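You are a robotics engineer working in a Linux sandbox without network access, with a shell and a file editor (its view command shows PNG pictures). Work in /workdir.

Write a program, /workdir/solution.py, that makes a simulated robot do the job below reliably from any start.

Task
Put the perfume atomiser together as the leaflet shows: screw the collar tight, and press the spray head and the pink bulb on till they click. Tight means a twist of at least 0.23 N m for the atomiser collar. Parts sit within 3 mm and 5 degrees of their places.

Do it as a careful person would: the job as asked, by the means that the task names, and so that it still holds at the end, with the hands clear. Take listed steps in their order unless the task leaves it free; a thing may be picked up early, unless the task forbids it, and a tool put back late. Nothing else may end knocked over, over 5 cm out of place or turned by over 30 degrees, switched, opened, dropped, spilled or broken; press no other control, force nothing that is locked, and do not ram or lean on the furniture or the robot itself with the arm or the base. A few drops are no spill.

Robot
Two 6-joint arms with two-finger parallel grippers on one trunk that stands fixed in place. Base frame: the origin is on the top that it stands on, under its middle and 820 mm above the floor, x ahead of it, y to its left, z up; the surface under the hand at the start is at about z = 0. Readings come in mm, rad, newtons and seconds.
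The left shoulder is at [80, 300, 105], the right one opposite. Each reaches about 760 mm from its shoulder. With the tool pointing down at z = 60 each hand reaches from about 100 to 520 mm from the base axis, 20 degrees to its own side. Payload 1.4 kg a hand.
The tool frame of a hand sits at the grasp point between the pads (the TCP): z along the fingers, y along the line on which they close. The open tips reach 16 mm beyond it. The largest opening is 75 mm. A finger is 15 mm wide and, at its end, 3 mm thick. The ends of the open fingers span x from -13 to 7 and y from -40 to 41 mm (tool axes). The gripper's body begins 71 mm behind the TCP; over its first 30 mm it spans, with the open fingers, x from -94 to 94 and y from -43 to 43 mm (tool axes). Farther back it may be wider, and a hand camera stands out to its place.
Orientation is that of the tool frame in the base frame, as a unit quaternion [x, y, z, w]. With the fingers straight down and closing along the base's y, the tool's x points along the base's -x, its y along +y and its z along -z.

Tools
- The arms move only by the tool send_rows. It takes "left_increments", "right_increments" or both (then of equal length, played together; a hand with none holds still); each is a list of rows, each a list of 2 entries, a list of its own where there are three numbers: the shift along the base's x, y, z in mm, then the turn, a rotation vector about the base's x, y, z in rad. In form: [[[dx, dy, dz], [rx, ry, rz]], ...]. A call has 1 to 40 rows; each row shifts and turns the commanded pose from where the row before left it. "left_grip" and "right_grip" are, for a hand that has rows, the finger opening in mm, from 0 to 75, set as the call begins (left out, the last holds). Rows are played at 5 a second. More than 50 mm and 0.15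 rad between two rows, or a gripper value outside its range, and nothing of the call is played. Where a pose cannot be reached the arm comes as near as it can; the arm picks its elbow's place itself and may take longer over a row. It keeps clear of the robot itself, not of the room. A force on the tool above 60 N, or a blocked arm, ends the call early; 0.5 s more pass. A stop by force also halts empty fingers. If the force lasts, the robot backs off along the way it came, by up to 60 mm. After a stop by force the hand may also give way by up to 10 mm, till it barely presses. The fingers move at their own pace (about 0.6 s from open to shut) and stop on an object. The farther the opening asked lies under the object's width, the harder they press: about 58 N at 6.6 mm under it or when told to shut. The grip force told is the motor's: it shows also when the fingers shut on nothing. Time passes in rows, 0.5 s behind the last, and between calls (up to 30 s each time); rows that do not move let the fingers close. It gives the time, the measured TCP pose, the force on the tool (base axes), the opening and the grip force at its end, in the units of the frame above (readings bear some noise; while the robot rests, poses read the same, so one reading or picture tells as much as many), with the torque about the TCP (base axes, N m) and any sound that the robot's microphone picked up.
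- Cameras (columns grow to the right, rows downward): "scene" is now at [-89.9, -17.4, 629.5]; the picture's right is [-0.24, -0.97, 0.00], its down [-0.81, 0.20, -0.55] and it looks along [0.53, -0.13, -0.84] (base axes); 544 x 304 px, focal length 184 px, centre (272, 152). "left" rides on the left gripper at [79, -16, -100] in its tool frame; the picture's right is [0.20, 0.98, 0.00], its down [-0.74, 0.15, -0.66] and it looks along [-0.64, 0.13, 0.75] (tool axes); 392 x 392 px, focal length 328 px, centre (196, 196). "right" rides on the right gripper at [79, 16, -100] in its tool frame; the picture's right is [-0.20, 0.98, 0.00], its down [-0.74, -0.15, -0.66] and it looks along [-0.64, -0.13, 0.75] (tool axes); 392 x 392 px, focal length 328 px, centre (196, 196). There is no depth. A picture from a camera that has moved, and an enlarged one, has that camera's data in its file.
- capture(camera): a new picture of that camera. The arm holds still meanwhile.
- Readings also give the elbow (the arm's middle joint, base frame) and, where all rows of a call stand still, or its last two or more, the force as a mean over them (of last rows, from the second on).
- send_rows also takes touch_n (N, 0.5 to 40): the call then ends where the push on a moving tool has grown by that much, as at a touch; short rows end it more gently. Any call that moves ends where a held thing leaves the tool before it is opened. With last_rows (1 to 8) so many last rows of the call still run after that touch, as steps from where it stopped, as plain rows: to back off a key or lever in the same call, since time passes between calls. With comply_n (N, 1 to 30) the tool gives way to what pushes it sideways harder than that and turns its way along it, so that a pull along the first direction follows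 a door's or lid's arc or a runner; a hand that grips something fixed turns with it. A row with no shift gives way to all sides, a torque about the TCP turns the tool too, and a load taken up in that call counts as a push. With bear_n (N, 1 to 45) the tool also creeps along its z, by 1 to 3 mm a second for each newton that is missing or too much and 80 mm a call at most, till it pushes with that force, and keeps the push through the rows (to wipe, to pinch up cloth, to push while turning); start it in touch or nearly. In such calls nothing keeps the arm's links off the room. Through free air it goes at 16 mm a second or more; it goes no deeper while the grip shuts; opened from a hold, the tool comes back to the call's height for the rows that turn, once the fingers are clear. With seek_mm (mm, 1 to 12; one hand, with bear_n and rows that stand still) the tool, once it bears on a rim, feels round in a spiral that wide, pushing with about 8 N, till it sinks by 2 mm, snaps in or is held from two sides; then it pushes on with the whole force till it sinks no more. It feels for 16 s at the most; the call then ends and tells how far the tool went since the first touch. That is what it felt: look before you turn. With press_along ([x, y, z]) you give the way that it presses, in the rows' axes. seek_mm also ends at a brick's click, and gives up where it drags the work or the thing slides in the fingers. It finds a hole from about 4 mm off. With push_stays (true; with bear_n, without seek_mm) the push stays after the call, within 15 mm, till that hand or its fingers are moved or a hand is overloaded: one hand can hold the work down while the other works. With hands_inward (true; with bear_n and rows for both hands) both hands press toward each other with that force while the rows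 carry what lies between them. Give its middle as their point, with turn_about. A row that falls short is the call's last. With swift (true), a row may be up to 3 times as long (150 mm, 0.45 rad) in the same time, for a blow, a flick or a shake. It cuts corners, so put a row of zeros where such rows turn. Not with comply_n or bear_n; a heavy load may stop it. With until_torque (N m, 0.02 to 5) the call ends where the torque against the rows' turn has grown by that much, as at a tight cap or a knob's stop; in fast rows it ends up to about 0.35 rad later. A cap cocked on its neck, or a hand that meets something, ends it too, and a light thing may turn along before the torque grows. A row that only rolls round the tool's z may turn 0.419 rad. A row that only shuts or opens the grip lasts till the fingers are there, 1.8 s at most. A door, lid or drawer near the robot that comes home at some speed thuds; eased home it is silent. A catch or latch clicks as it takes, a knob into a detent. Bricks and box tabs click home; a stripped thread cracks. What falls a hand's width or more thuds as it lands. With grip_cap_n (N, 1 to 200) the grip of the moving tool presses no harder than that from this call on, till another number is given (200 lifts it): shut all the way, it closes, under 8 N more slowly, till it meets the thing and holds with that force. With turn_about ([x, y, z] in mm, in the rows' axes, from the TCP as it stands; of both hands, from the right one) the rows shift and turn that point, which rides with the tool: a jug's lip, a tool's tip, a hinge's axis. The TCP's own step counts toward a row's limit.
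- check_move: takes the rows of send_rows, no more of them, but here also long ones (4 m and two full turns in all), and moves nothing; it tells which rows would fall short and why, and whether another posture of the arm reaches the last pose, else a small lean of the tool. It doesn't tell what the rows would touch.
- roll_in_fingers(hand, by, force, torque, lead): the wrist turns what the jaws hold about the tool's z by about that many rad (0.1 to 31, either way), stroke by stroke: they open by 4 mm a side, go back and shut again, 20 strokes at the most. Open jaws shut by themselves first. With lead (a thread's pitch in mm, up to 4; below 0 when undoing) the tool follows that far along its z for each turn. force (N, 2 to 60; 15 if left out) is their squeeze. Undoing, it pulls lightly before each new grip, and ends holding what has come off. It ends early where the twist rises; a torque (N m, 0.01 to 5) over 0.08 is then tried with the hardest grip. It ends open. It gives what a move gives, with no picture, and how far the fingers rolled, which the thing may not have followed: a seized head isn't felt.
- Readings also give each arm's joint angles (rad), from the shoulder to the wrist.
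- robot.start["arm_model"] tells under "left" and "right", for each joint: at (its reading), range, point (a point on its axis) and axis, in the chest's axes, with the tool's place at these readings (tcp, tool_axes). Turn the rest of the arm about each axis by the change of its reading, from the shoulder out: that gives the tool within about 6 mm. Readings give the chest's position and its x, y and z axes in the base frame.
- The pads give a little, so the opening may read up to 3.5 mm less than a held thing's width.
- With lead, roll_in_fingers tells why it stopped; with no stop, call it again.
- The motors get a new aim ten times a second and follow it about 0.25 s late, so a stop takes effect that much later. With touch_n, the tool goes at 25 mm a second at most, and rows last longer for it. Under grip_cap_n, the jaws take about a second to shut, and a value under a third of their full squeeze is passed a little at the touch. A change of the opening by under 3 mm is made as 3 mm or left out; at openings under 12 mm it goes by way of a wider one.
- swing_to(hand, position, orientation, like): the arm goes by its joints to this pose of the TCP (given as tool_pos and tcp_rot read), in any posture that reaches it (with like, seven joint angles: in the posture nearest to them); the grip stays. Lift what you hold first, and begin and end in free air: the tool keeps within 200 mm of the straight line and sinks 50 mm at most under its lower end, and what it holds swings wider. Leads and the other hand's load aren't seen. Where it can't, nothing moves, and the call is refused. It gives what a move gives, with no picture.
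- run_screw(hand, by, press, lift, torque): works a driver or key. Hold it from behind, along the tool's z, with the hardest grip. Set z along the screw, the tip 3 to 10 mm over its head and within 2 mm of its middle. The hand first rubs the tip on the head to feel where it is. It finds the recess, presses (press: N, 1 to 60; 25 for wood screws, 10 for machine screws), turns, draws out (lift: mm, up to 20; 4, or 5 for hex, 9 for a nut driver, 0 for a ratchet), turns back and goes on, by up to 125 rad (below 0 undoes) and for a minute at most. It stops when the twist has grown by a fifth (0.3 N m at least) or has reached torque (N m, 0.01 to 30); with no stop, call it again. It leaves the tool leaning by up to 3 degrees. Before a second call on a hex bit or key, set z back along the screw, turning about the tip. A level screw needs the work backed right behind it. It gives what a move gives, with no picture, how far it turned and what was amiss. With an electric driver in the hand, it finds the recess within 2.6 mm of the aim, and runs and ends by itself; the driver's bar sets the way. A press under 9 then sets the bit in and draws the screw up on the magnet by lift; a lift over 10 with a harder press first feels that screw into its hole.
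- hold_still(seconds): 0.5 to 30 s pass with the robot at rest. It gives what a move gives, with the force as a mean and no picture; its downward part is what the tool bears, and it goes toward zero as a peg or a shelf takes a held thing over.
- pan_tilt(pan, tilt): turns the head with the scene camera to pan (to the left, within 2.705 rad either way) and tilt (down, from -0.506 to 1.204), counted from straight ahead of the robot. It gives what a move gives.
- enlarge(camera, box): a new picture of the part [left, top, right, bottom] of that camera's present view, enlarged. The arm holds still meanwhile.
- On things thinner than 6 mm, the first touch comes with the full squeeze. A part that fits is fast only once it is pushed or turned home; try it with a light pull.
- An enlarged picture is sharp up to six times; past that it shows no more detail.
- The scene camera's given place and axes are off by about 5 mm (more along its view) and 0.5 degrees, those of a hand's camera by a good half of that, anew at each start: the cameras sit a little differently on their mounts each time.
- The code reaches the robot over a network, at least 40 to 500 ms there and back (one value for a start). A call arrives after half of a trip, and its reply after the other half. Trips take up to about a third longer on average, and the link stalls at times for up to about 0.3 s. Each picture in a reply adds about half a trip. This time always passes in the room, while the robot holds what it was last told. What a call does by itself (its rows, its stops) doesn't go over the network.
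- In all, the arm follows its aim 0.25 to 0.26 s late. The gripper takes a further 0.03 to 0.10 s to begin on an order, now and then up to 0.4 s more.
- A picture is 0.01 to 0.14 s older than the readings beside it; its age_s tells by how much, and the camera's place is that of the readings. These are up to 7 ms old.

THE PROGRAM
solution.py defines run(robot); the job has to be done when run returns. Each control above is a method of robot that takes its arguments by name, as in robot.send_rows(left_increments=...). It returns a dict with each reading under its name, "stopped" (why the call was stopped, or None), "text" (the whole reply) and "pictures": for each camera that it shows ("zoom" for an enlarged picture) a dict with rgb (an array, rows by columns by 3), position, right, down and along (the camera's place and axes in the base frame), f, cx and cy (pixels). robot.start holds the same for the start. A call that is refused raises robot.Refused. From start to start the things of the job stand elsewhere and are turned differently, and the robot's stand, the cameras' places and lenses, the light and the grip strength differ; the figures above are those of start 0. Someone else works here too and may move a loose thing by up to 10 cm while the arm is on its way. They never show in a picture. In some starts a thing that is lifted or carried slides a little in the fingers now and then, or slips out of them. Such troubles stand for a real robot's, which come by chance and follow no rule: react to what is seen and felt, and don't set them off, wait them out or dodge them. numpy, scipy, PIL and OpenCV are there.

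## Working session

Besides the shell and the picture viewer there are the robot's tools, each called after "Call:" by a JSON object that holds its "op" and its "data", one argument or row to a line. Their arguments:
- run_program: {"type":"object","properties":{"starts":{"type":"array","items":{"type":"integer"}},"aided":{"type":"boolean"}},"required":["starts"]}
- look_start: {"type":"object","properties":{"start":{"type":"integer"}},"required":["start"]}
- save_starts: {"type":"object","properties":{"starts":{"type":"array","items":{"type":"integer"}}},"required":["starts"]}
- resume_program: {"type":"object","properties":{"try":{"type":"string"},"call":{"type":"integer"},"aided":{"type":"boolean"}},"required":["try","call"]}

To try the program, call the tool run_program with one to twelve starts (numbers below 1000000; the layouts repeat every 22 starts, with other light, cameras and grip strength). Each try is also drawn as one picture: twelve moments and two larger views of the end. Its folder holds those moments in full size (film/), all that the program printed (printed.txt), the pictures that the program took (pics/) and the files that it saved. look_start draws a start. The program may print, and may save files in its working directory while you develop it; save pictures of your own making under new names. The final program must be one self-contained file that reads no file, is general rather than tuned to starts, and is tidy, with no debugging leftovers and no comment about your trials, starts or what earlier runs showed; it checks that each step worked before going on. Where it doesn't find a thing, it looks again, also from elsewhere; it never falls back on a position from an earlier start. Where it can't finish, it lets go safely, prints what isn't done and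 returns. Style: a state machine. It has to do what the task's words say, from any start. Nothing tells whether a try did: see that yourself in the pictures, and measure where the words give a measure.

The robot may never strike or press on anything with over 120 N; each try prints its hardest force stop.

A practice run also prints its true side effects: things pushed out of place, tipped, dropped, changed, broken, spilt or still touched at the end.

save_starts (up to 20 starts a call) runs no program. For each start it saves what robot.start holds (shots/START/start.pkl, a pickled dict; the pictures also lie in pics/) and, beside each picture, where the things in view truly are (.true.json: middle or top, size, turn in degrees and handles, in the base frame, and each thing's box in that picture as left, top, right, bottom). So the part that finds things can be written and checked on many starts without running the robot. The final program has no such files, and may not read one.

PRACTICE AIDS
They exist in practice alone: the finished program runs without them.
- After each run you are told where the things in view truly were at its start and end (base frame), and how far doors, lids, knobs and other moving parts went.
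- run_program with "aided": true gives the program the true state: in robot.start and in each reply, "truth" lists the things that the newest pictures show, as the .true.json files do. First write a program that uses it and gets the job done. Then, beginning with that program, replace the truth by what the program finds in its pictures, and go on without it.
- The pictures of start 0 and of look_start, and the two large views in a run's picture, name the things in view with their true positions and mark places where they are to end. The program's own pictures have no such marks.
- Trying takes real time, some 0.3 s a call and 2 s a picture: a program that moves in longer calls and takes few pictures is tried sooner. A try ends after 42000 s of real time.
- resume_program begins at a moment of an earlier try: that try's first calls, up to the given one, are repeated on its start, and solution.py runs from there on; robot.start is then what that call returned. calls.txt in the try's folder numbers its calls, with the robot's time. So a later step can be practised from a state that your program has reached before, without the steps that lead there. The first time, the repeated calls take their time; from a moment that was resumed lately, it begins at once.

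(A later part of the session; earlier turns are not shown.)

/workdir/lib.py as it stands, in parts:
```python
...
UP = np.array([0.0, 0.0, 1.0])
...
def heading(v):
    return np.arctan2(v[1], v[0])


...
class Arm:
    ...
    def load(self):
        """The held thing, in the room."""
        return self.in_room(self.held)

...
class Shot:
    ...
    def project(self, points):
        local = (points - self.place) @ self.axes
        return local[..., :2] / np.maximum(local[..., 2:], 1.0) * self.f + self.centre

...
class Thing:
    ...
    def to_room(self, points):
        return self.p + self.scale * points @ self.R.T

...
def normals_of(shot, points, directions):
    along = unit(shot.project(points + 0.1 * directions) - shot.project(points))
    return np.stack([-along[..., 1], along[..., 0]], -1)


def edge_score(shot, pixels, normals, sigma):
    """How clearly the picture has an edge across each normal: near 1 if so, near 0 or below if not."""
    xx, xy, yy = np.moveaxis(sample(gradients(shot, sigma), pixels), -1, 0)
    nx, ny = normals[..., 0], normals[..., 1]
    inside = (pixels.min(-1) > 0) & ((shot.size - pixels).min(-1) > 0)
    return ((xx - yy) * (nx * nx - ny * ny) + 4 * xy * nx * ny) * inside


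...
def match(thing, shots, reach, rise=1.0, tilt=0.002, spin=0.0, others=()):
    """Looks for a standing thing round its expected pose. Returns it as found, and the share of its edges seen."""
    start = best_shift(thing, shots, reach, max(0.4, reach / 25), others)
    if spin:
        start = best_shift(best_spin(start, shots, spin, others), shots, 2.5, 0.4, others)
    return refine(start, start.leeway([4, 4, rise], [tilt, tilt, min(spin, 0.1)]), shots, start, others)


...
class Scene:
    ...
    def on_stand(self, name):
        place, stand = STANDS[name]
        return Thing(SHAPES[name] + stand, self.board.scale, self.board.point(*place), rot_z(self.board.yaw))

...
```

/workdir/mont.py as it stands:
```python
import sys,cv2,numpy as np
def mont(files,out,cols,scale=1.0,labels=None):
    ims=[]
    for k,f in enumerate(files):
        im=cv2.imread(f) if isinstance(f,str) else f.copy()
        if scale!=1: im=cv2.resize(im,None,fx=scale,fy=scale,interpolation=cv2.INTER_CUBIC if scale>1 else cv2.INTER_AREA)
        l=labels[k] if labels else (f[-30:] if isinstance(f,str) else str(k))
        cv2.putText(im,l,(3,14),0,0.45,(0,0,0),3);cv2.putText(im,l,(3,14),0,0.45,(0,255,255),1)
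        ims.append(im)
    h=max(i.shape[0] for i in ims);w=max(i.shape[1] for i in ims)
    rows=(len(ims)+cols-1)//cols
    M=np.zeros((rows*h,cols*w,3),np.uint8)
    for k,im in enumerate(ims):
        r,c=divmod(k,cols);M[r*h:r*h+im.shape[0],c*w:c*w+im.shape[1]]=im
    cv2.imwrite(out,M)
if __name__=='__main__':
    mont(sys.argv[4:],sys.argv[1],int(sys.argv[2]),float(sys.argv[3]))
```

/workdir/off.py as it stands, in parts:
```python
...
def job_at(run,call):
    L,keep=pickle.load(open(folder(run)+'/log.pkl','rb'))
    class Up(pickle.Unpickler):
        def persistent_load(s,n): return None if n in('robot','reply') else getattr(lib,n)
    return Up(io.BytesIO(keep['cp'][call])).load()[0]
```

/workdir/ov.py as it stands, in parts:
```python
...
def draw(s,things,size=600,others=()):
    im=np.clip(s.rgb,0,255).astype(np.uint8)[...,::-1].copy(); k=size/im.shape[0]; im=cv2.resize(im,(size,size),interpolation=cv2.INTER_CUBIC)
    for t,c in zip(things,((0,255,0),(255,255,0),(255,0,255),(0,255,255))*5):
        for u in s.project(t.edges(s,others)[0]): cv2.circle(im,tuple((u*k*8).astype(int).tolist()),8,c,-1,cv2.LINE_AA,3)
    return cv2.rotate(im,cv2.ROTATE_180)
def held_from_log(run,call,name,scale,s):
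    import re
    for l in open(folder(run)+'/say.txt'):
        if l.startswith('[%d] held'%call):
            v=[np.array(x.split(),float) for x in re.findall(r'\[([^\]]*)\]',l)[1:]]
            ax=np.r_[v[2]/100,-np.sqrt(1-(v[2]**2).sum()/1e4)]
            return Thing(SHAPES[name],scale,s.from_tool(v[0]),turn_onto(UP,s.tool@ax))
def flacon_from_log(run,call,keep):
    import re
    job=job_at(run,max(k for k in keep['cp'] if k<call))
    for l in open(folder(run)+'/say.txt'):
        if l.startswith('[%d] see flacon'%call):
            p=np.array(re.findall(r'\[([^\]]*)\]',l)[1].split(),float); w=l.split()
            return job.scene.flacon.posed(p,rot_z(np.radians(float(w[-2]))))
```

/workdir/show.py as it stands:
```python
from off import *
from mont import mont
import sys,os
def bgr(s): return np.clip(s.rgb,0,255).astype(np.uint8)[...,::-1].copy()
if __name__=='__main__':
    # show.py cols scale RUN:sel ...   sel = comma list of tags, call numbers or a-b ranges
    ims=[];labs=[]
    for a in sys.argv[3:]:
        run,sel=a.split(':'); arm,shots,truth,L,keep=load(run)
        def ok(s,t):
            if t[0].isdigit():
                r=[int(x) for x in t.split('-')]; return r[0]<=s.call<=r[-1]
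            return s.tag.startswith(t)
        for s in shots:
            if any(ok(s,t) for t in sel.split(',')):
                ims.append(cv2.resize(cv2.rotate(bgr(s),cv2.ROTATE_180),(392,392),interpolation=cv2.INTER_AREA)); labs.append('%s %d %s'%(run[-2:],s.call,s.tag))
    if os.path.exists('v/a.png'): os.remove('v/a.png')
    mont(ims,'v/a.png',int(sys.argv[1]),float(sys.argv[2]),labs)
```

```bash
cd /workdir && W=190 ./sy 044_start225 | sed -n '/STATE take \[.ring/,/TROUBLE/p'; echo; W=190 ./sy 044_start226 | sed -n '/STATE take \[.collar/,/TROUBLE/p' | head -14;  echo; W=190 ./sy 044_start224 | sed -n '/^\[95\]/,/^\[16[0-9]\]/p' | grep -v candidate | head -40
```

```text
[65] STATE take ['ring'] call 65 t 170 real 188 cpu 28
[65] grasp ring ease 12 z [ 0. 0. -1.] x [ 0.55 -0.84 0. ]
[68] see ring [283.01 -69.33 9.05] [0.42 1.27 0.24] yaw -97.0 0.99
[71] gripped tcp [282.42 -68.48 22.29] off [-0.59 0.85 -0.64] F [-1.1 -1.1 1.3] T [0.04 0.05 0.01] open 16.10
[73] held ring [ 0.59 0.07 13.93] [-0.4 0.02 0.68] axis [ 1.56 -0.84] [ 1.2 -0.21] 0.94
[73] STATE enter ['ring'] call 73 t 187 real 203 cpu 28
[75] held ring [ 0.13 0.13 13.69] [-0.86 0.08 0.44] axis [ 0.69 -0.8 ] [ 0.33 -0.16] 0.91
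[76] see flacon [ 284.15 -143.33 -0.26] [ 0.19 -0.03 0.18] yaw 36.6 0.73
[83] see flacon [ 284.23 -143.33 -0.79] [ 0.08 0.01 -0.36] yaw 36.6 0.74
[84] dipped tcp [ 284.7 -143.77 110.11] off [-0.54 -0.14 3.59] F [-2. -0.8 4.5] T [0.06 0. 0.04] open 15.30
[84] depth 1.45
[85] ENTRY ring 0 [0. 0. 0.] depth 2.94
[85] ring [283, -150] y-169 t9 z[94, 101]; tube [285, -149] y-101 t0 z[17, 96];
[85] STATE seat ['ring'] call 85 t 210 real 238 cpu 28
[86] down tcp [ 284.36 -143.79 108.6 ] off [-0.5 -0.15 14. ] F [3.7 0.2 9.5] T [0.02 0.04 0.03] open 15.30
[88] STATE check ['ring'] call 88 t 216 real 246 cpu 28
[91] see flacon [ 283.74 -143.6 -0.35] [-0.49 -0.27 0.09] yaw 36.5 0.62
[91] seat ring 16.61 0.49 yaw -0.0
[91] ring [283, -151] y-179 t49 z[85, 104]; flacon [285, -150] y-9 t0 z[-2, 72];
[91] STATE take ['ring'] call 91 t 219 real 249 cpu 29
[91] grasp ring ease -1.14 z [-0.01 0.01 -1. ] x [-0.82 -0.57 0. ]
[91] STATE stand_up ['ring'] call 91 t 219 real 249 cpu 29
[91] TROUBLE stand_up ['ring'] Trouble('the ring cannot be reached') Traceback (most recent call last):
[92] STATE take ['ring'] call 92 t 222 real 252 cpu 30
[92] grasp ring ease -1.14 z [-0.01 0.01 -1. ] x [-0.82 -0.57 0. ]
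[92] STATE stand_up ['ring'] call 92 t 222 real 252 cpu 30
[92] TROUBLE stand_up ['ring'] Trouble('the ring cannot be reached') Traceback (most recent call last):
[93] STATE take ['ring'] call 93 t 225 real 255 cpu 31
[93] grasp ring ease -1.14 z [-0.01 0.01 -1. ] x [-0.82 -0.57 0. ]
[93] STATE stand_up ['ring'] call 93 t 225 real 255 cpu 31
[93] TROUBLE stand_up ['ring'] Trouble('the ring cannot be reached') Traceback (most recent call last):
[94] STATE take ['ring'] call 94 t 227 real 258 cpu 32
[94] grasp ring ease -1.14 z [-0.01 0.01 -1. ] x [-0.82 -0.57 0. ]
[94] STATE stand_up ['ring'] call 94 t 227 real 258 cpu 32
[94] TROUBLE stand_up ['ring'] Trouble('the ring cannot be reached') Traceback (most recent call last):
[95] STATE take ['ring'] call 95 t 229 real 260 cpu 33
[95] grasp ring ease -1.14 z [-0.01 0.01 -1. ] x [-0.82 -0.57 0. ]
[95] STATE stand_up ['ring'] call 95 t 229 real 260 cpu 33
[95] GIVE UP Traceback (most recent call last):
 File "solution.py", line 2116, in real_run
 state = getattr(job, state)()
 File "solution.py", line 1882, in stand_up
 self.count_trouble("the %s cannot be set upright" % name)
 ~~~~~~~~~~~~~~~~~~^^^^^^^^^^^^^^^^^^^^^^^^^^^^^^^^^^^^^^^
 File "solution.py", line 2080, in count_trouble
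 raise GiveUp(reason)
<run_path>.GiveUp: the ring cannot be set upright


[108] STATE take ['collar'] call 108 t 222 real 253 cpu 28
[108] grasp collar ease -124.20 z [ 0. -0. 1.] x [-1. -0.07 0. ]
[108] STATE stand_up ['collar'] call 108 t 222 real 253 cpu 28
[108] regrip collar z [-0.21 0.64 -0.74] x [ 0.22 -0.7 -0.68]
[111] see collar [388.97 -41.88 10.82] [ 0.89 -0.29 -0.61] yaw -5.7 0.97
[116] gripped tcp [391. -48.6 8.6] off [-0.12 0.08 0.67] F [-0.3 -0.4 3.4] T [-0.04 0.06 0.06] open 30.00
[117] STATE put_away ['collar'] call 117 t 239 real 270 cpu 29
[117] TROUBLE put_away ['collar'] Trouble('there is no place to set the collar down') Traceback (most recent call last):
[119] STATE take ['collar'] call 119 t 242 real 273 cpu 29
[120] held collar [-7.63 -0.26 3.05] [-0.98 -0.18 -0.09] axis [66.74 0.72] [-1.09 0.92] 0.99
[120] STATE enter ['collar'] call 120 t 242 real 273 cpu 29
[120] TROUBLE enter ['collar'] Trouble('a pose is out of reach') Traceback (most recent call last):
[122] STATE take ['collar'] call 122 t 244 real 276 cpu 29
[123] held collar [-7.7 -0.26 2.98] [-1.05 -0.19 -0.15] axis [66.74 0.72] [-1.1 0.93] 0.99

[95] see flacon [ 295.54 -141.62 6.56] [-0.22 -0.77 0.27] yaw 27.2 0.68
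[95] seat ring 0.43 0.96 yaw -0.0
[95] ring [291, -146] y70 t0 z[93, 97]; flacon [291, -146] y-153 t0 z[7, 91];
[95] STATE make_room ['collar'] call 95 t 209 real 235 cpu 27
[95] STATE take ['collar'] call 95 t 209 real 235 cpu 27
[95] grasp collar ease -124.20 z [ 0. -0. 1.] x [-1. -0.02 0. ]
[95] STATE stand_up ['collar'] call 95 t 209 real 235 cpu 27
[95] regrip collar z [ 0.57 -0.37 -0.74] x [-0.62 0.4 -0.67]
[98] see collar [373.9 62.08 26.66] [ 0.66 -2.04 0.28] yaw -22.9 0.98
[109] gripped tcp [367.46 65.66 22.76] off [-1.08 0.08 0.9 ] F [-0.9 -2.6 2.5] T [0.01 0.06 0.03] open 31.20
[110] STATE put_away ['collar'] call 110 t 237 real 273 cpu 28
[116] set down tcp [ 408.39 -176.6 33.36] off [ 0.52 -0.13 1.21] F [-1.5 -1.8 2.1] T [ 0.06 0.02 -0.04] open 31.00
[122] inspect collar [ 408.92 -178.96 6.67] [ 2.36 -7.11 -0.2 ] [0. 0. 1.] 0.24 0.24
[122] collar [403, -182] y14 t90 z[1, 45];
[134] board again [ 0.69 -0.05 0. ] -0 0.41
[138] inspect collar [ 409.8 -185.64 22.96] [-2.94 -1.11 0.18] [-0.25 0.97 -0. ] 0.97 0.90
[138] collar [403, -182] y14 t90 z[1, 45];
[138] STATE make_room ['collar'] call 138 t 326 real 369 cpu 42
[138] STATE take ['collar'] call 138 t 326 real 370 cpu 43
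[138] grasp collar ease -124.20 z [ 0.25 -0.97 0. ] x [-0.97 -0.25 0.06]
[138] STATE stand_up ['collar'] call 138 t 326 real 370 cpu 43
[138] regrip collar z [ 0.13 -0.61 -0.78] x [-0.22 0.75 -0.62]
[141] see collar [ 409.63 -187.11 21.98] [-0.17 -1.47 -0.99] yaw -80.1 0.92
[144] gripped tcp [ 405.58 -170.32 28.74] off [ 0.06 -0.1 -0.24] F [ 0.9 -0.3 2. ] T [0.07 0.09 0. ] open 31.00
[145] STATE put_away ['collar'] call 145 t 338 real 382 cpu 43
[150] set down tcp [ 407. -176.77 27.56] off [-1.38 -0.48 -3.11] F [-1.3 -2.8 0.3] T [ 0.06 0.03 -0.01] open 31.00
[156] inspect collar [ 406.75 -182.28 5.44] [-0.95 -3.15 -1.43] [ 0. -0. 1.] 0.98 0.98
[156] collar [401, -188] y177 t0 z[7, 27];
[156] STATE make_room ['collar'] call 156 t 366 real 418 cpu 44
[156] STATE take ['collar'] call 156 t 366 real 418 cpu 44
[156] grasp collar ease 12 z [-0. 0. -1.] x [-0.19 -0.98 -0. ]
[159] see collar [ 407.25 -181.56 4.87] [ 0.5 0.73 -0.57] yaw -68.5 0.99
[164] gripped tcp [ 407.22 -181.61 24.81] off [-0.05 -0.04 -0.83] F [ 3.2 -0.6 1.9] T [0.07 0.07 0.05] open 32.90
```

```bash
cd /workdir && python3 show.py 5 0.7 044_start225:70-91 044_start224:95-120
```

```text
(no output)
```

View /workdir/v/a.png

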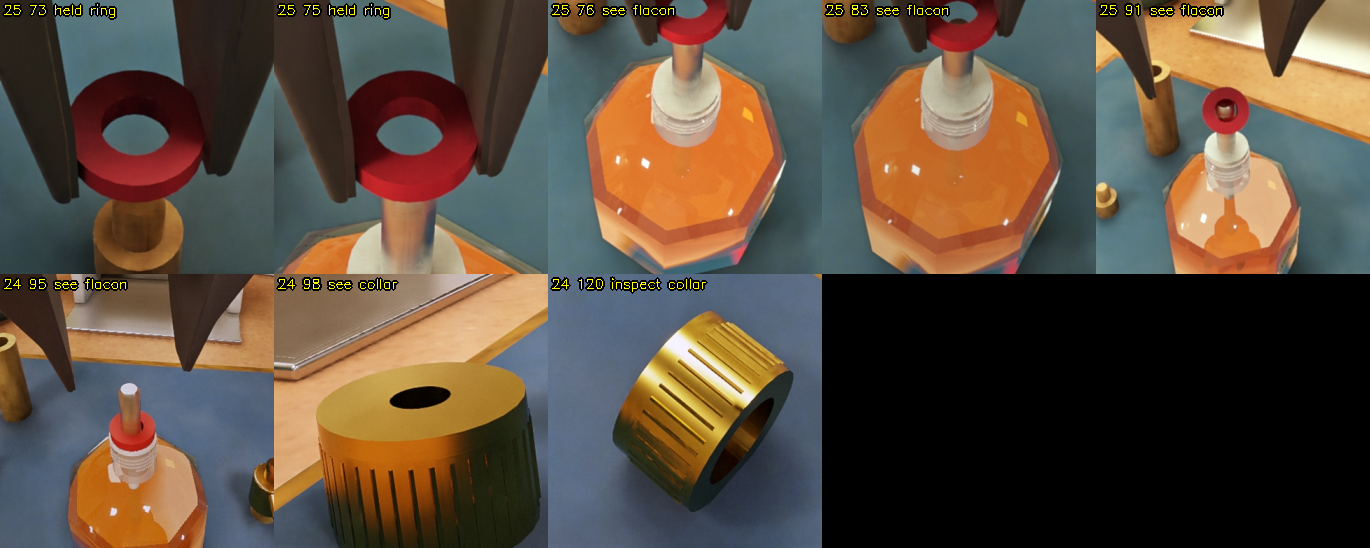

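```bash
cd /workdir && for s in 234 235 228; do W=150 ./sy 044_start$s | sed -n '/STATE take \[.bulb/,/STATE seat/p' | grep -E "held|ENTRY|miss|\] bulb|see fl|dipped"; echo; done; cat off.py ov.py | head -70
```

```text
[440] held bulb [ 8.6 0.32 34.5 ] [-0.34 -0.18 0.3 ] axis [-29.56 -0.82] [-0.39 -0.71] 0.90
[442] see flacon [ 256.21 -136.94 0.49] [-1.3 -0.27 0.08] yaw -121.2 0.62
[444] held bulb [ 9.2 0.39 35.01] [ 0.26 -0.11 0.81] axis [-29.73 -0.69] [-0.56 -0.58] 0.82
[445] see flacon [ 257.85 -136.5 -0.4 ] [ 1.64 0.44 -0.81] yaw -121.2 0.72
[451] see flacon [ 257.8 -135.97 -0.7 ] [-0.05 0.53 -1.11] yaw -121.2 0.70
[452] dipped tcp [ 256.84 -138.15 152.38] off [-0.09 0.34 6.42] F [-2.5 -3.6 5.4] T [-0.02 0.04 -0.03] open 34.20
[453] ENTRY bulb 0 [0. 0. 0.] depth -0.44
[453] bulb [265, -136] y-44 t2 z[114, 168]; tube [264, -138] y-20 t0 z[19, 97];
[454] miss -2.36 -0.07
[457] held bulb [ 9.46 0.56 34.87] [0.52 0.06 0.67] axis [-30.68 -0.58] [-1.51 -0.47] 0.82
[458] see flacon [ 257.74 -135.68 0.03] [-0.06 0.29 -0.38] yaw -121.2 0.73
[463] see flacon [ 257.74 -135.86 -0.45] [-0.01 -0.18 -0.86] yaw -121.2 0.70
[464] dipped tcp [ 254.13 -139.55 152.04] off [-1.14 -0.62 5.7 ] F [-1.3 -2.9 4.7] T [-0.02 0.07 0.02] open 34.20
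[465] ENTRY bulb 1 [-2.02 -1.22 0. ] depth 1.51
[465] bulb [265, -137] y-43 t3 z[113, 167]; tube [264, -138] y-20 t0 z[19, 97];
[466] miss 0.43 0.44
[469] held bulb [ 9.23 0.5 34.8 ] [0.28 0. 0.61] axis [-30.45 -0.81] [-1.28 -0.7 ] 0.79
[470] see flacon [ 257.9 -135.54 0.17] [ 0.17 0.32 -0.24] yaw -121.2 0.55
[477] see flacon [ 257.92 -135.88 -0.35] [ 0.02 -0.34 -0.76] yaw -121.2 0.61
[478] dipped tcp [ 256.14 -138.65 151.46] off [-0.38 -0.39 5.12] F [-2. -2.5 4.7] T [-0.01 0.03 0.02] open 34.20
[479] ENTRY bulb 2 [-0.92 -0.33 0. ] depth 0.83
[479] bulb [265, -137] y-43 t2 z[113, 167]; tube [264, -138] y-20 t0 z[19, 97];
[480] miss -0.63 0.39
[483] held bulb [ 9.34 0.29 34.99] [ 0.4 -0.21 0.79] axis [-30.78 -0.77] [-1.62 -0.66] 0.75
[484] see flacon [ 258.28 -135.51 0.08] [ 0.36 0.37 -0.32] yaw -121.2 0.60
[489] see flacon [ 258.06 -135.35 -0.33] [-0.22 0.16 -0.73] yaw -121.2 0.67
[490] dipped tcp [ 256.04 -138.27 151.68] off [0.53 0.5 5.22] F [-1.2 -2.5 4.3] T [-0.01 0.01 0.04] open 34.20
[491] ENTRY bulb 3 [-2.23 -0.86 0. ] depth 0.88
[491] bulb [264, -137] y-43 t2 z[113, 167]; tube [265, -137] y-20 t0 z[19, 97];
[492] miss 0.84 -0.00
[495] held bulb [ 9.08 0.87 34.72] [0.14 0.37 0.52] axis [-31.35 -0.71] [-2.18 -0.6 ] 0.74
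[496] see flacon [ 258.4 -135.28 0.11] [ 0.34 0.08 -0.29] yaw -121.2 0.62
[500] see flacon [ 258.42 -134.92 -0.23] [ 0.02 0.35 -0.64] yaw -121.2 0.60
[501] dipped tcp [ 256.31 -139.04 151.48] off [-0.78 -0.27 5.35] F [-2.7 -2.2 5. ] T [ 0. 0.03 -0.03] open 34.20
[502] ENTRY bulb 4 [-1.02 -0.16 0. ] depth 0.88
[502] bulb [266, -137] y-43 t2 z[113, 167]; tube [265, -137] y-20 t0 z[19, 97];
[503] miss 0.06 0.36
[506] held bulb [ 9.87 0.43 34.71] [ 0.93 -0.07 0.52] axis [-31.46 -0.73] [-2.29 -0.62] 0.79
[507] see flacon [ 258.71 -134.89 0.05] [ 0.29 0.03 -0.36] yaw -121.2 0.61
[514] see flacon [ 258.62 -134.88 -0.06] [-0.1 0.02 -0.46] yaw -121.2 0.58
[515] dipped tcp [ 259.22 -136.66 145.8 ] off [ 0.39 0.18 -0.55] F [-0.6 -2.1 -0.1] T [0.07 0. 0.03] open 34.20
[515] ENTRY bulb 5 [0.1 0.7 0. ] depth 6.05
[515] bulb [267, -136] y-43 t1 z[107, 160]; tube [265, -137] y-20 t0 z[19, 97];

[313] held bulb [ 7.27 -0.12 33.12] [-0.57 -0.59 -0.9 ] axis [-28.51 0.18] [0.39 0.43] 0.86
[315] see flacon [316.77 -93.83 2.32] [-0.37 -0.01 -0.49] yaw -124.1 0.56
[317] held bulb [ 6.97 -1.32 34.69] [-0.87 -1.79 0.67] axis [-29.54 3.19] [-0.64 3.44] 0.79
[318] see flacon [317.65 -93.69 2.05] [ 0.88 0.13 -0.76] yaw -124.1 0.79
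[326] see flacon [317.23 -93.38 1.33] [-0.42 0.31 -1.48] yaw -124.1 0.78
[327] dipped tcp [313.72 -97.68 157.54] off [-0.91 -1.44 4.85] F [-1.8 -3.5 2.4] T [-0.05 0.05 0.02] open 36.00
[328] ENTRY bulb 0 [0. 0. 0.] depth 1.48
[328] bulb [327, -93] y-54 t2 z[119, 175]; tube [327, -91] y17 t0 z[19, 101];
[329] miss 1.01 1.44
[332] held bulb [ 7.24 -1.97 34.28] [-0.6 -2.44 0.26] axis [-29.7 5.09] [-0.8 5.34] 0.90
[333] see flacon [317.41 -92.87 1.52] [ 0.18 0.51 -1.29] yaw -124.1 0.79
[338] see flacon [317.31 -93.22 1.5 ] [-0.1 -0.35 -1.31] yaw -124.1 0.76
[339] dipped tcp [315.44 -94.43 157.35] off [-0.09 -0.29 5.43] F [-1.1 -1.8 3.4] T [-0.06 0.08 0.03] open 36.00
[340] ENTRY bulb 1 [0.95 1.14 0. ] depth 1.38
[340] bulb [329, -89] y-53 t2 z[119, 175]; tube [328, -91] y17 t0 z[19, 101];
[341] miss -2.17 -0.63
[344] held bulb [ 7.5 -2.05 33.71] [-0.33 -2.52 -0.32] axis [-30.44 4.91] [-1.54 5.16] 0.87
[345] see flacon [318.19 -93.33 1.38] [ 0.88 -0.11 -1.44] yaw -124.1 0.78
[349] see flacon [317.51 -93.22 1.28] [-0.68 0.11 -1.53] yaw -124.1 0.74
[351] see flacon [317.38 -93.27 1.49] [-0.14 -0.05 -1.32] yaw -124.1 0.72
[352] dipped tcp [313.94 -96.1 150.06] off [ 0.09 -0.31 -1.11] F [-2.4 -0.9 -0.5] T [ 0.03 -0.04 0.08] open 36.00
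[352] ENTRY bulb 2 [-0.72 -0.28 0. ] depth 7.05
[352] bulb [327, -91] y-53 t1 z[111, 167]; tube [328, -91] y17 t0 z[19, 101];

[424] held bulb [ 8.9 1.08 36.2 ] [-1.05 1.01 0.42] axis [-30.23 -3.69] [-0.49 -3.78] 0.82
[426] see flacon [294.88 -26.55 10.76] [ 1.49 0.02 -0.08] yaw -156.9 0.56
[428] held bulb [ 9.29 0.96 35.9 ] [-0.66 0.89 0.12] axis [-30.55 -4.03] [-0.81 -4.12] 0.88
[429] see flacon [294.11 -27.5 9.92] [-0.77 -0.95 -0.91] yaw -156.9 0.66
[435] see flacon [293.16 -26.16 9.67] [-0.95 1.34 -1.17] yaw -156.9 0.63
[437] see flacon [293.01 -26.07 9.92] [-0.15 0.09 -0.92] yaw -156.9 0.65
[438] dipped tcp [291.33 -29.6 174.38] off [-0.38 -1.28 6.57] F [-3.1 -3.8 2.3] T [-0.05 0.05 0.08] open 36.40
[439] ENTRY bulb 0 [0. 0. 0.] depth 1.39
[439] bulb [322, -31] y-23 t1 z[125, 182]; tube [321, -32] y79 t0 z[20, 106];
[440] miss -0.51 0.86
[443] held bulb [ 9.52 1.7 35.8 ] [-0.42 1.63 0.02] axis [-30.56 -4.18] [-0.81 -4.27] 0.85
[444] see flacon [293.24 -25.48 9.99] [ 0.24 0.59 -0.85] yaw -156.9 0.57
[454] see flacon [293.27 -25.85 9.94] [ 0.02 -0.37 -0.89] yaw -156.9 0.58
[455] dipped tcp [290.81 -29.68 167.51] off [-0.1 -0.65 -0.59] F [-1.6 -2.2 0.1] T [-0.03 0.02 0.03] open 36.40
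[455] ENTRY bulb 1 [-1.36 -0.55 0. ] depth 6.29
[455] bulb [321, -32] y-23 t1 z[118, 175]; tube [321, -32] y79 t0 z[20, 106];

import pickle,numpy as np,lib,glob
from lib import *
np.set_printoptions(precision=2, suppress=True, linewidth=170)
class Fake:
    def __init__(s,start): s.start=start
def folder(run):
    return sorted(glob.glob('runs/%s*'%run))[-1] if not glob.glob('runs/%s'%run) else 'runs/%s'%run
def load(run):
    run=folder(run); L,keep=pickle.load(open(run+'/log.pkl','rb'))
    start=L[0][2]
    if 'right' not in start['pictures'] or 'left' not in start['pictures']:
        for r in sorted(glob.glob('runs/*_start'+run.split('start')[1])):
            try: start=pickle.load(open(r+'/log.pkl','rb'))[0][0][2]; start['pictures']['left']; start['pictures']['right']; break
            except Exception: continue
    arms={n:Arm(Fake(start),n) for n in SHOULDERS}; shots=[]; truth={}
    for t in start.get('truth',[]) or []: truth[t['name']]=t
    for i,e in enumerate(L):
        r=e[2]
        if 'right_tool_pos' in r:
            for a in arms.values(): a.read(r)
        if e[0] in('capture','enlarge') and e[1].get('camera') in arms:
            info=keep.get('shots',{}).get(i); arm=arms[e[1]['camera']]
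            if info:
                arm.side=info['side']; arm.read(arm.reply); arm.offsets,arm.mount_shift,arm.mount_turn=info['cal']; arm.shoulder=info.get('shoulder',arm.shoulder)
            s=Shot(arm,r['pictures'][arm.name if e[0]=='capture' else 'zoom']); s.call=i; s.tag=info['tag'] if info else ''; s.arm=arm; s.kind=e[0]; s.truth={t['name']:t for t in r.get('truth',[]) or []}; shots.append(s)
        for t in r.get('truth',[]) or []: truth[t['name']]=t
    return arms['right'],shots,truth,L,keep
import io
def job_at(run,call):
    L,keep=pickle.load(open(folder(run)+'/log.pkl','rb'))
    class Up(pickle.Unpickler):
        def persistent_load(s,n): return None if n in('robot','reply') else getattr(lib,n)
    return Up(io.BytesIO(keep['cp'][call])).load()[0]
from off import *
from mont import mont
def draw(s,things,size=600,others=()):
    im=np.clip(s.rgb,0,255).astype(np.uint8)[...,::-1].copy(); k=size/im.shape[0]; im=cv2.resize(im,(size,size),interpolation=cv2.INTER_CUBIC)
    for t,c in zip(things,((0,255,0),(255,255,0),(255,0,255),(0,255,255))*5):
        for u in s.project(t.edges(s,others)[0]): cv2.circle(im,tuple((u*k*8).astype(int).tolist()),8,c,-1,cv2.LINE_AA,3)
    return cv2.rotate(im,cv2.ROTATE_180)
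def held_from_log(run,call,name,scale,s):
    import re
    for l in open(folder(run)+'/say.txt'):
        if l.startswith('[%d] held'%call):
            v=[np.array(x.split(),float) for x in re.findall(r'\[([^\]]*)\]',l)[1:]]
            ax=np.r_[v[2]/100,-np.sqrt(1-(v[2]**2).sum()/1e4)]
            return Thing(SHAPES[name],scale,s.from_tool(v[0]),turn_onto(UP,s.tool@ax))
def flacon_from_log(run,call,keep):
    import re
    job=job_at(run,max(k for k in keep['cp'] if k<call))
    for l in open(folder(run)+'/say.txt'):
        if l.startswith('[%d] see flacon'%call):
            p=np.array(re.findall(r'\[([^\]]*)\]',l)[1].split(),float); w=l.split()
            return job.scene.flacon.posed(p,rot_z(np.radians(float(w[-2]))))
```

```bash
cd /workdir && python3 show.py 5 0.7 044_start234:dip 044_start235:dip 044_start228:dip
```

```text
(no output)
```

View /workdir/v/a.png

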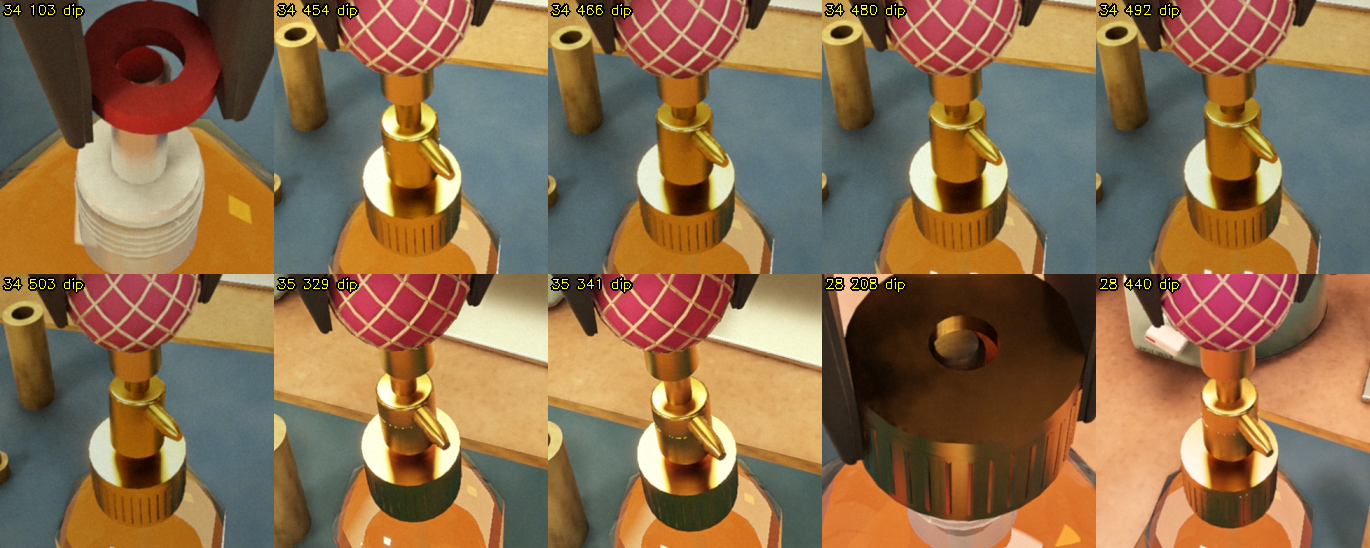

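```bash
cd /workdir && cat > t.py <<'E'
from ov import *
ims=[]
for run,hc,fc,dc in (('044_start234',469,477,480),('044_start235',332,338,341)):
    arm,shots,truth,L,keep=load(run); S={s.call:s for s in shots}
    fl=flacon_from_log(run,fc,keep)
    for c in (hc,fc,dc):
        b=held_from_log(run,hc,'bulb',fl.scale,S[c])
        ims.append(draw(S[c],[b,fl] if c!=hc else [b],520))
mont(ims,'v/a.png',3,1.0,['']*6)
E
python3 t.py
```

```text
(no output)
```

View /workdir/v/a.png

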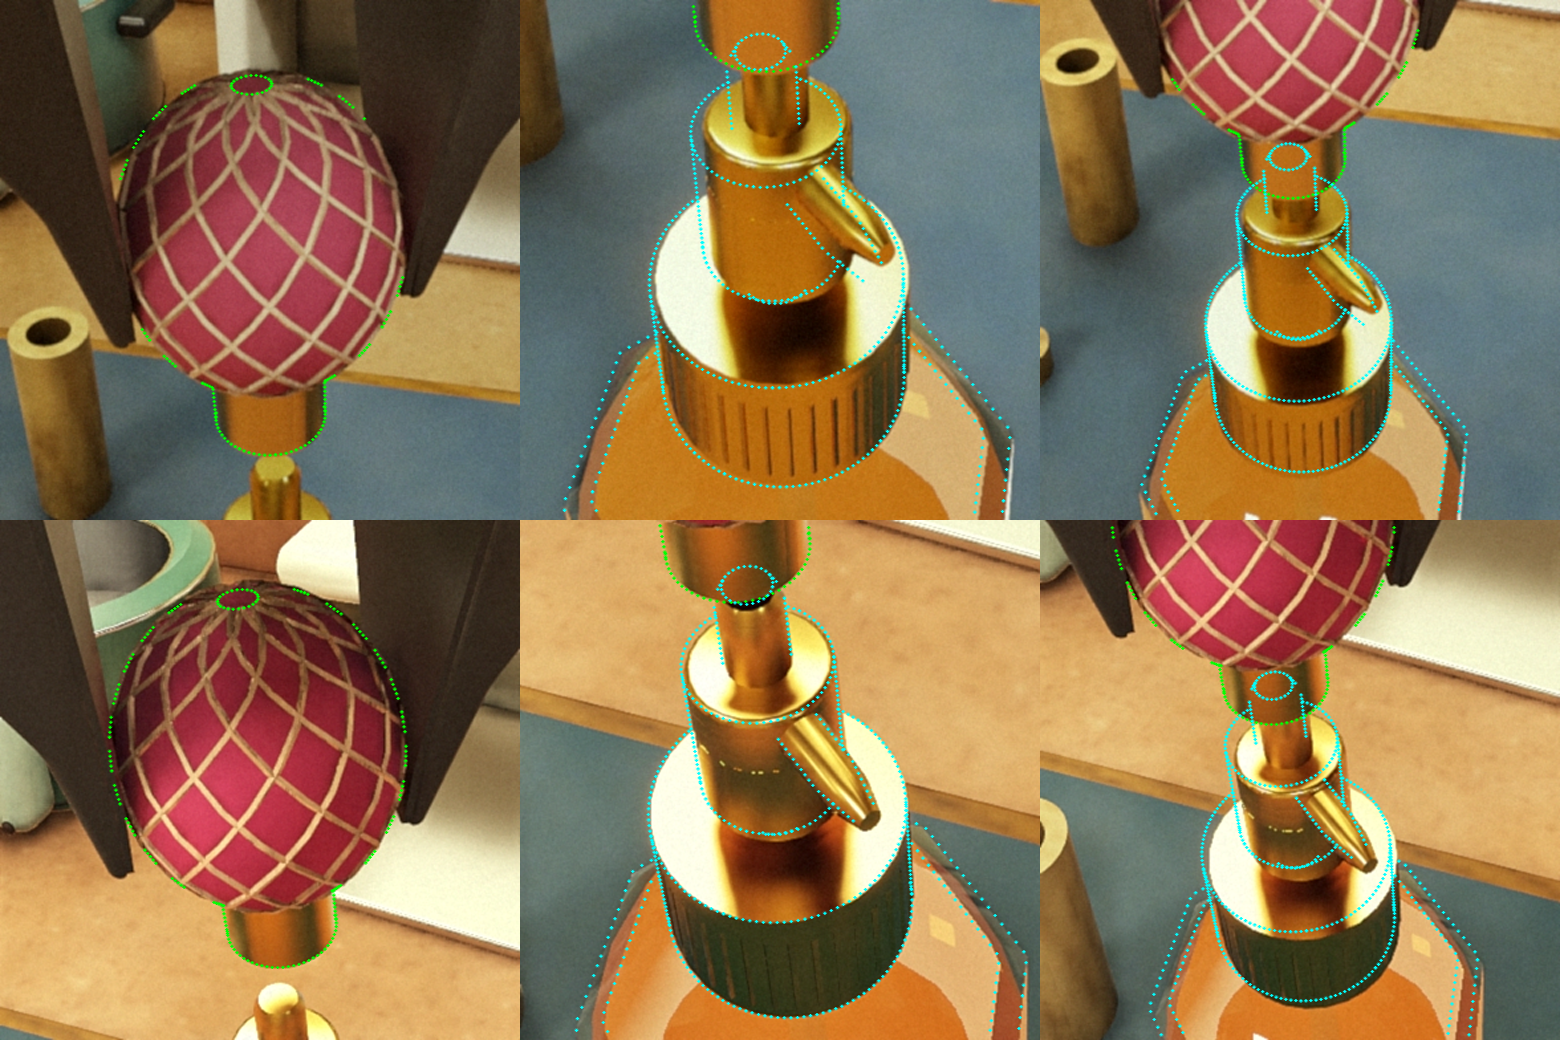

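```bash
cd /workdir && cat > t.py <<'E'
from ov import *
import re
def rimmap(items,rs,zs):
    M=np.zeros((len(zs),len(rs))); 
    a=np.linspace(0,2*np.pi,48,endpoint=False)
    for s,t,front in items:
        b=heading((s.place-t.p)@t.R); aa=b+np.linspace(-front,front,40)
        d=np.c_[-np.sin(aa),np.cos(aa),0*aa]@t.R.T
        for i,z in enumerate(zs):
            P=t.to_room(rs[:,None,None]*np.c_[np.cos(aa),np.sin(aa),0*aa]+UP*z)
            M[i]+=edge_score(s,s.project(P),normals_of(s,P,d),1.0).mean(1)
    return M/len(items)
H=[];ims=[]
for run in sorted(glob.glob('runs/044*')+glob.glob('runs/037*')):
    run=run[5:]
    arm,shots,truth,L,keep=load(run)
    cps=sorted(keep['cp'])
    if len(cps)<8: continue
    job=job_at(run,cps[1])
    for s in shots:
        if s.tag=='see head':
            t=job.scene.on_stand('head'); f,sh=match(t,[s],9,0.5,spin=0.3); H.append((s,f,1.5)); ims.append(draw(s,[f],390))
rs=np.arange(1,11,0.1); zs=np.arange(-3,35,0.1)
M=rimmap(H,rs,zs)
from scipy.ndimage import maximum_filter
for i,j in zip(*np.nonzero((M==maximum_filter(M,7))&(M>0.3))): print('r %.1f z %.1f %.2f'%(rs[j],zs[i],M[i,j]))
im=cv2.resize(np.clip(M[::-1]*350,0,255).astype(np.uint8),(390,390)); 
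C=[]
for run,c0 in (('044_start224',138),('044_start127',154),('044_start228',166)):
    arm,shots,truth,L,keep=load(run); job=job_at(run,c0); t=job.scene.things['collar']
    for s in shots:
        if c0-3<=s.call<=c0+4: ims.append(draw(s,[t],390)); C.append((s,t,3.1))
rs=np.arange(3,18,0.1); zs=np.arange(-2,21,0.1); M=rimmap(C,rs,zs)
for i,j in zip(*np.nonzero((M==maximum_filter(M,9))&(M>0.2))): print('collar r %.1f z %.1f %.2f'%(rs[j],zs[i],M[i,j]))
mont([cv2.merge([im]*3)]+ims[:3]+ims[-8:],'v/a.png',4,1.0,['']*12)
E
python3 t.py
```

```text
r 9.0 z 0.1 0.65
r 3.7 z 13.5 0.46
r 1.3 z 16.9 0.31
r 8.9 z 19.4 0.90
r 4.0 z 20.1 0.50
r 8.3 z 20.1 0.81
r 2.2 z 23.7 0.43
r 4.0 z 25.8 0.37
r 3.4 z 27.2 0.37
r 3.6 z 27.9 0.37
r 2.9 z 31.1 0.75
collar r 9.8 z 0.0 0.24
collar r 15.8 z 0.0 0.35
collar r 15.9 z 19.1 0.28
```

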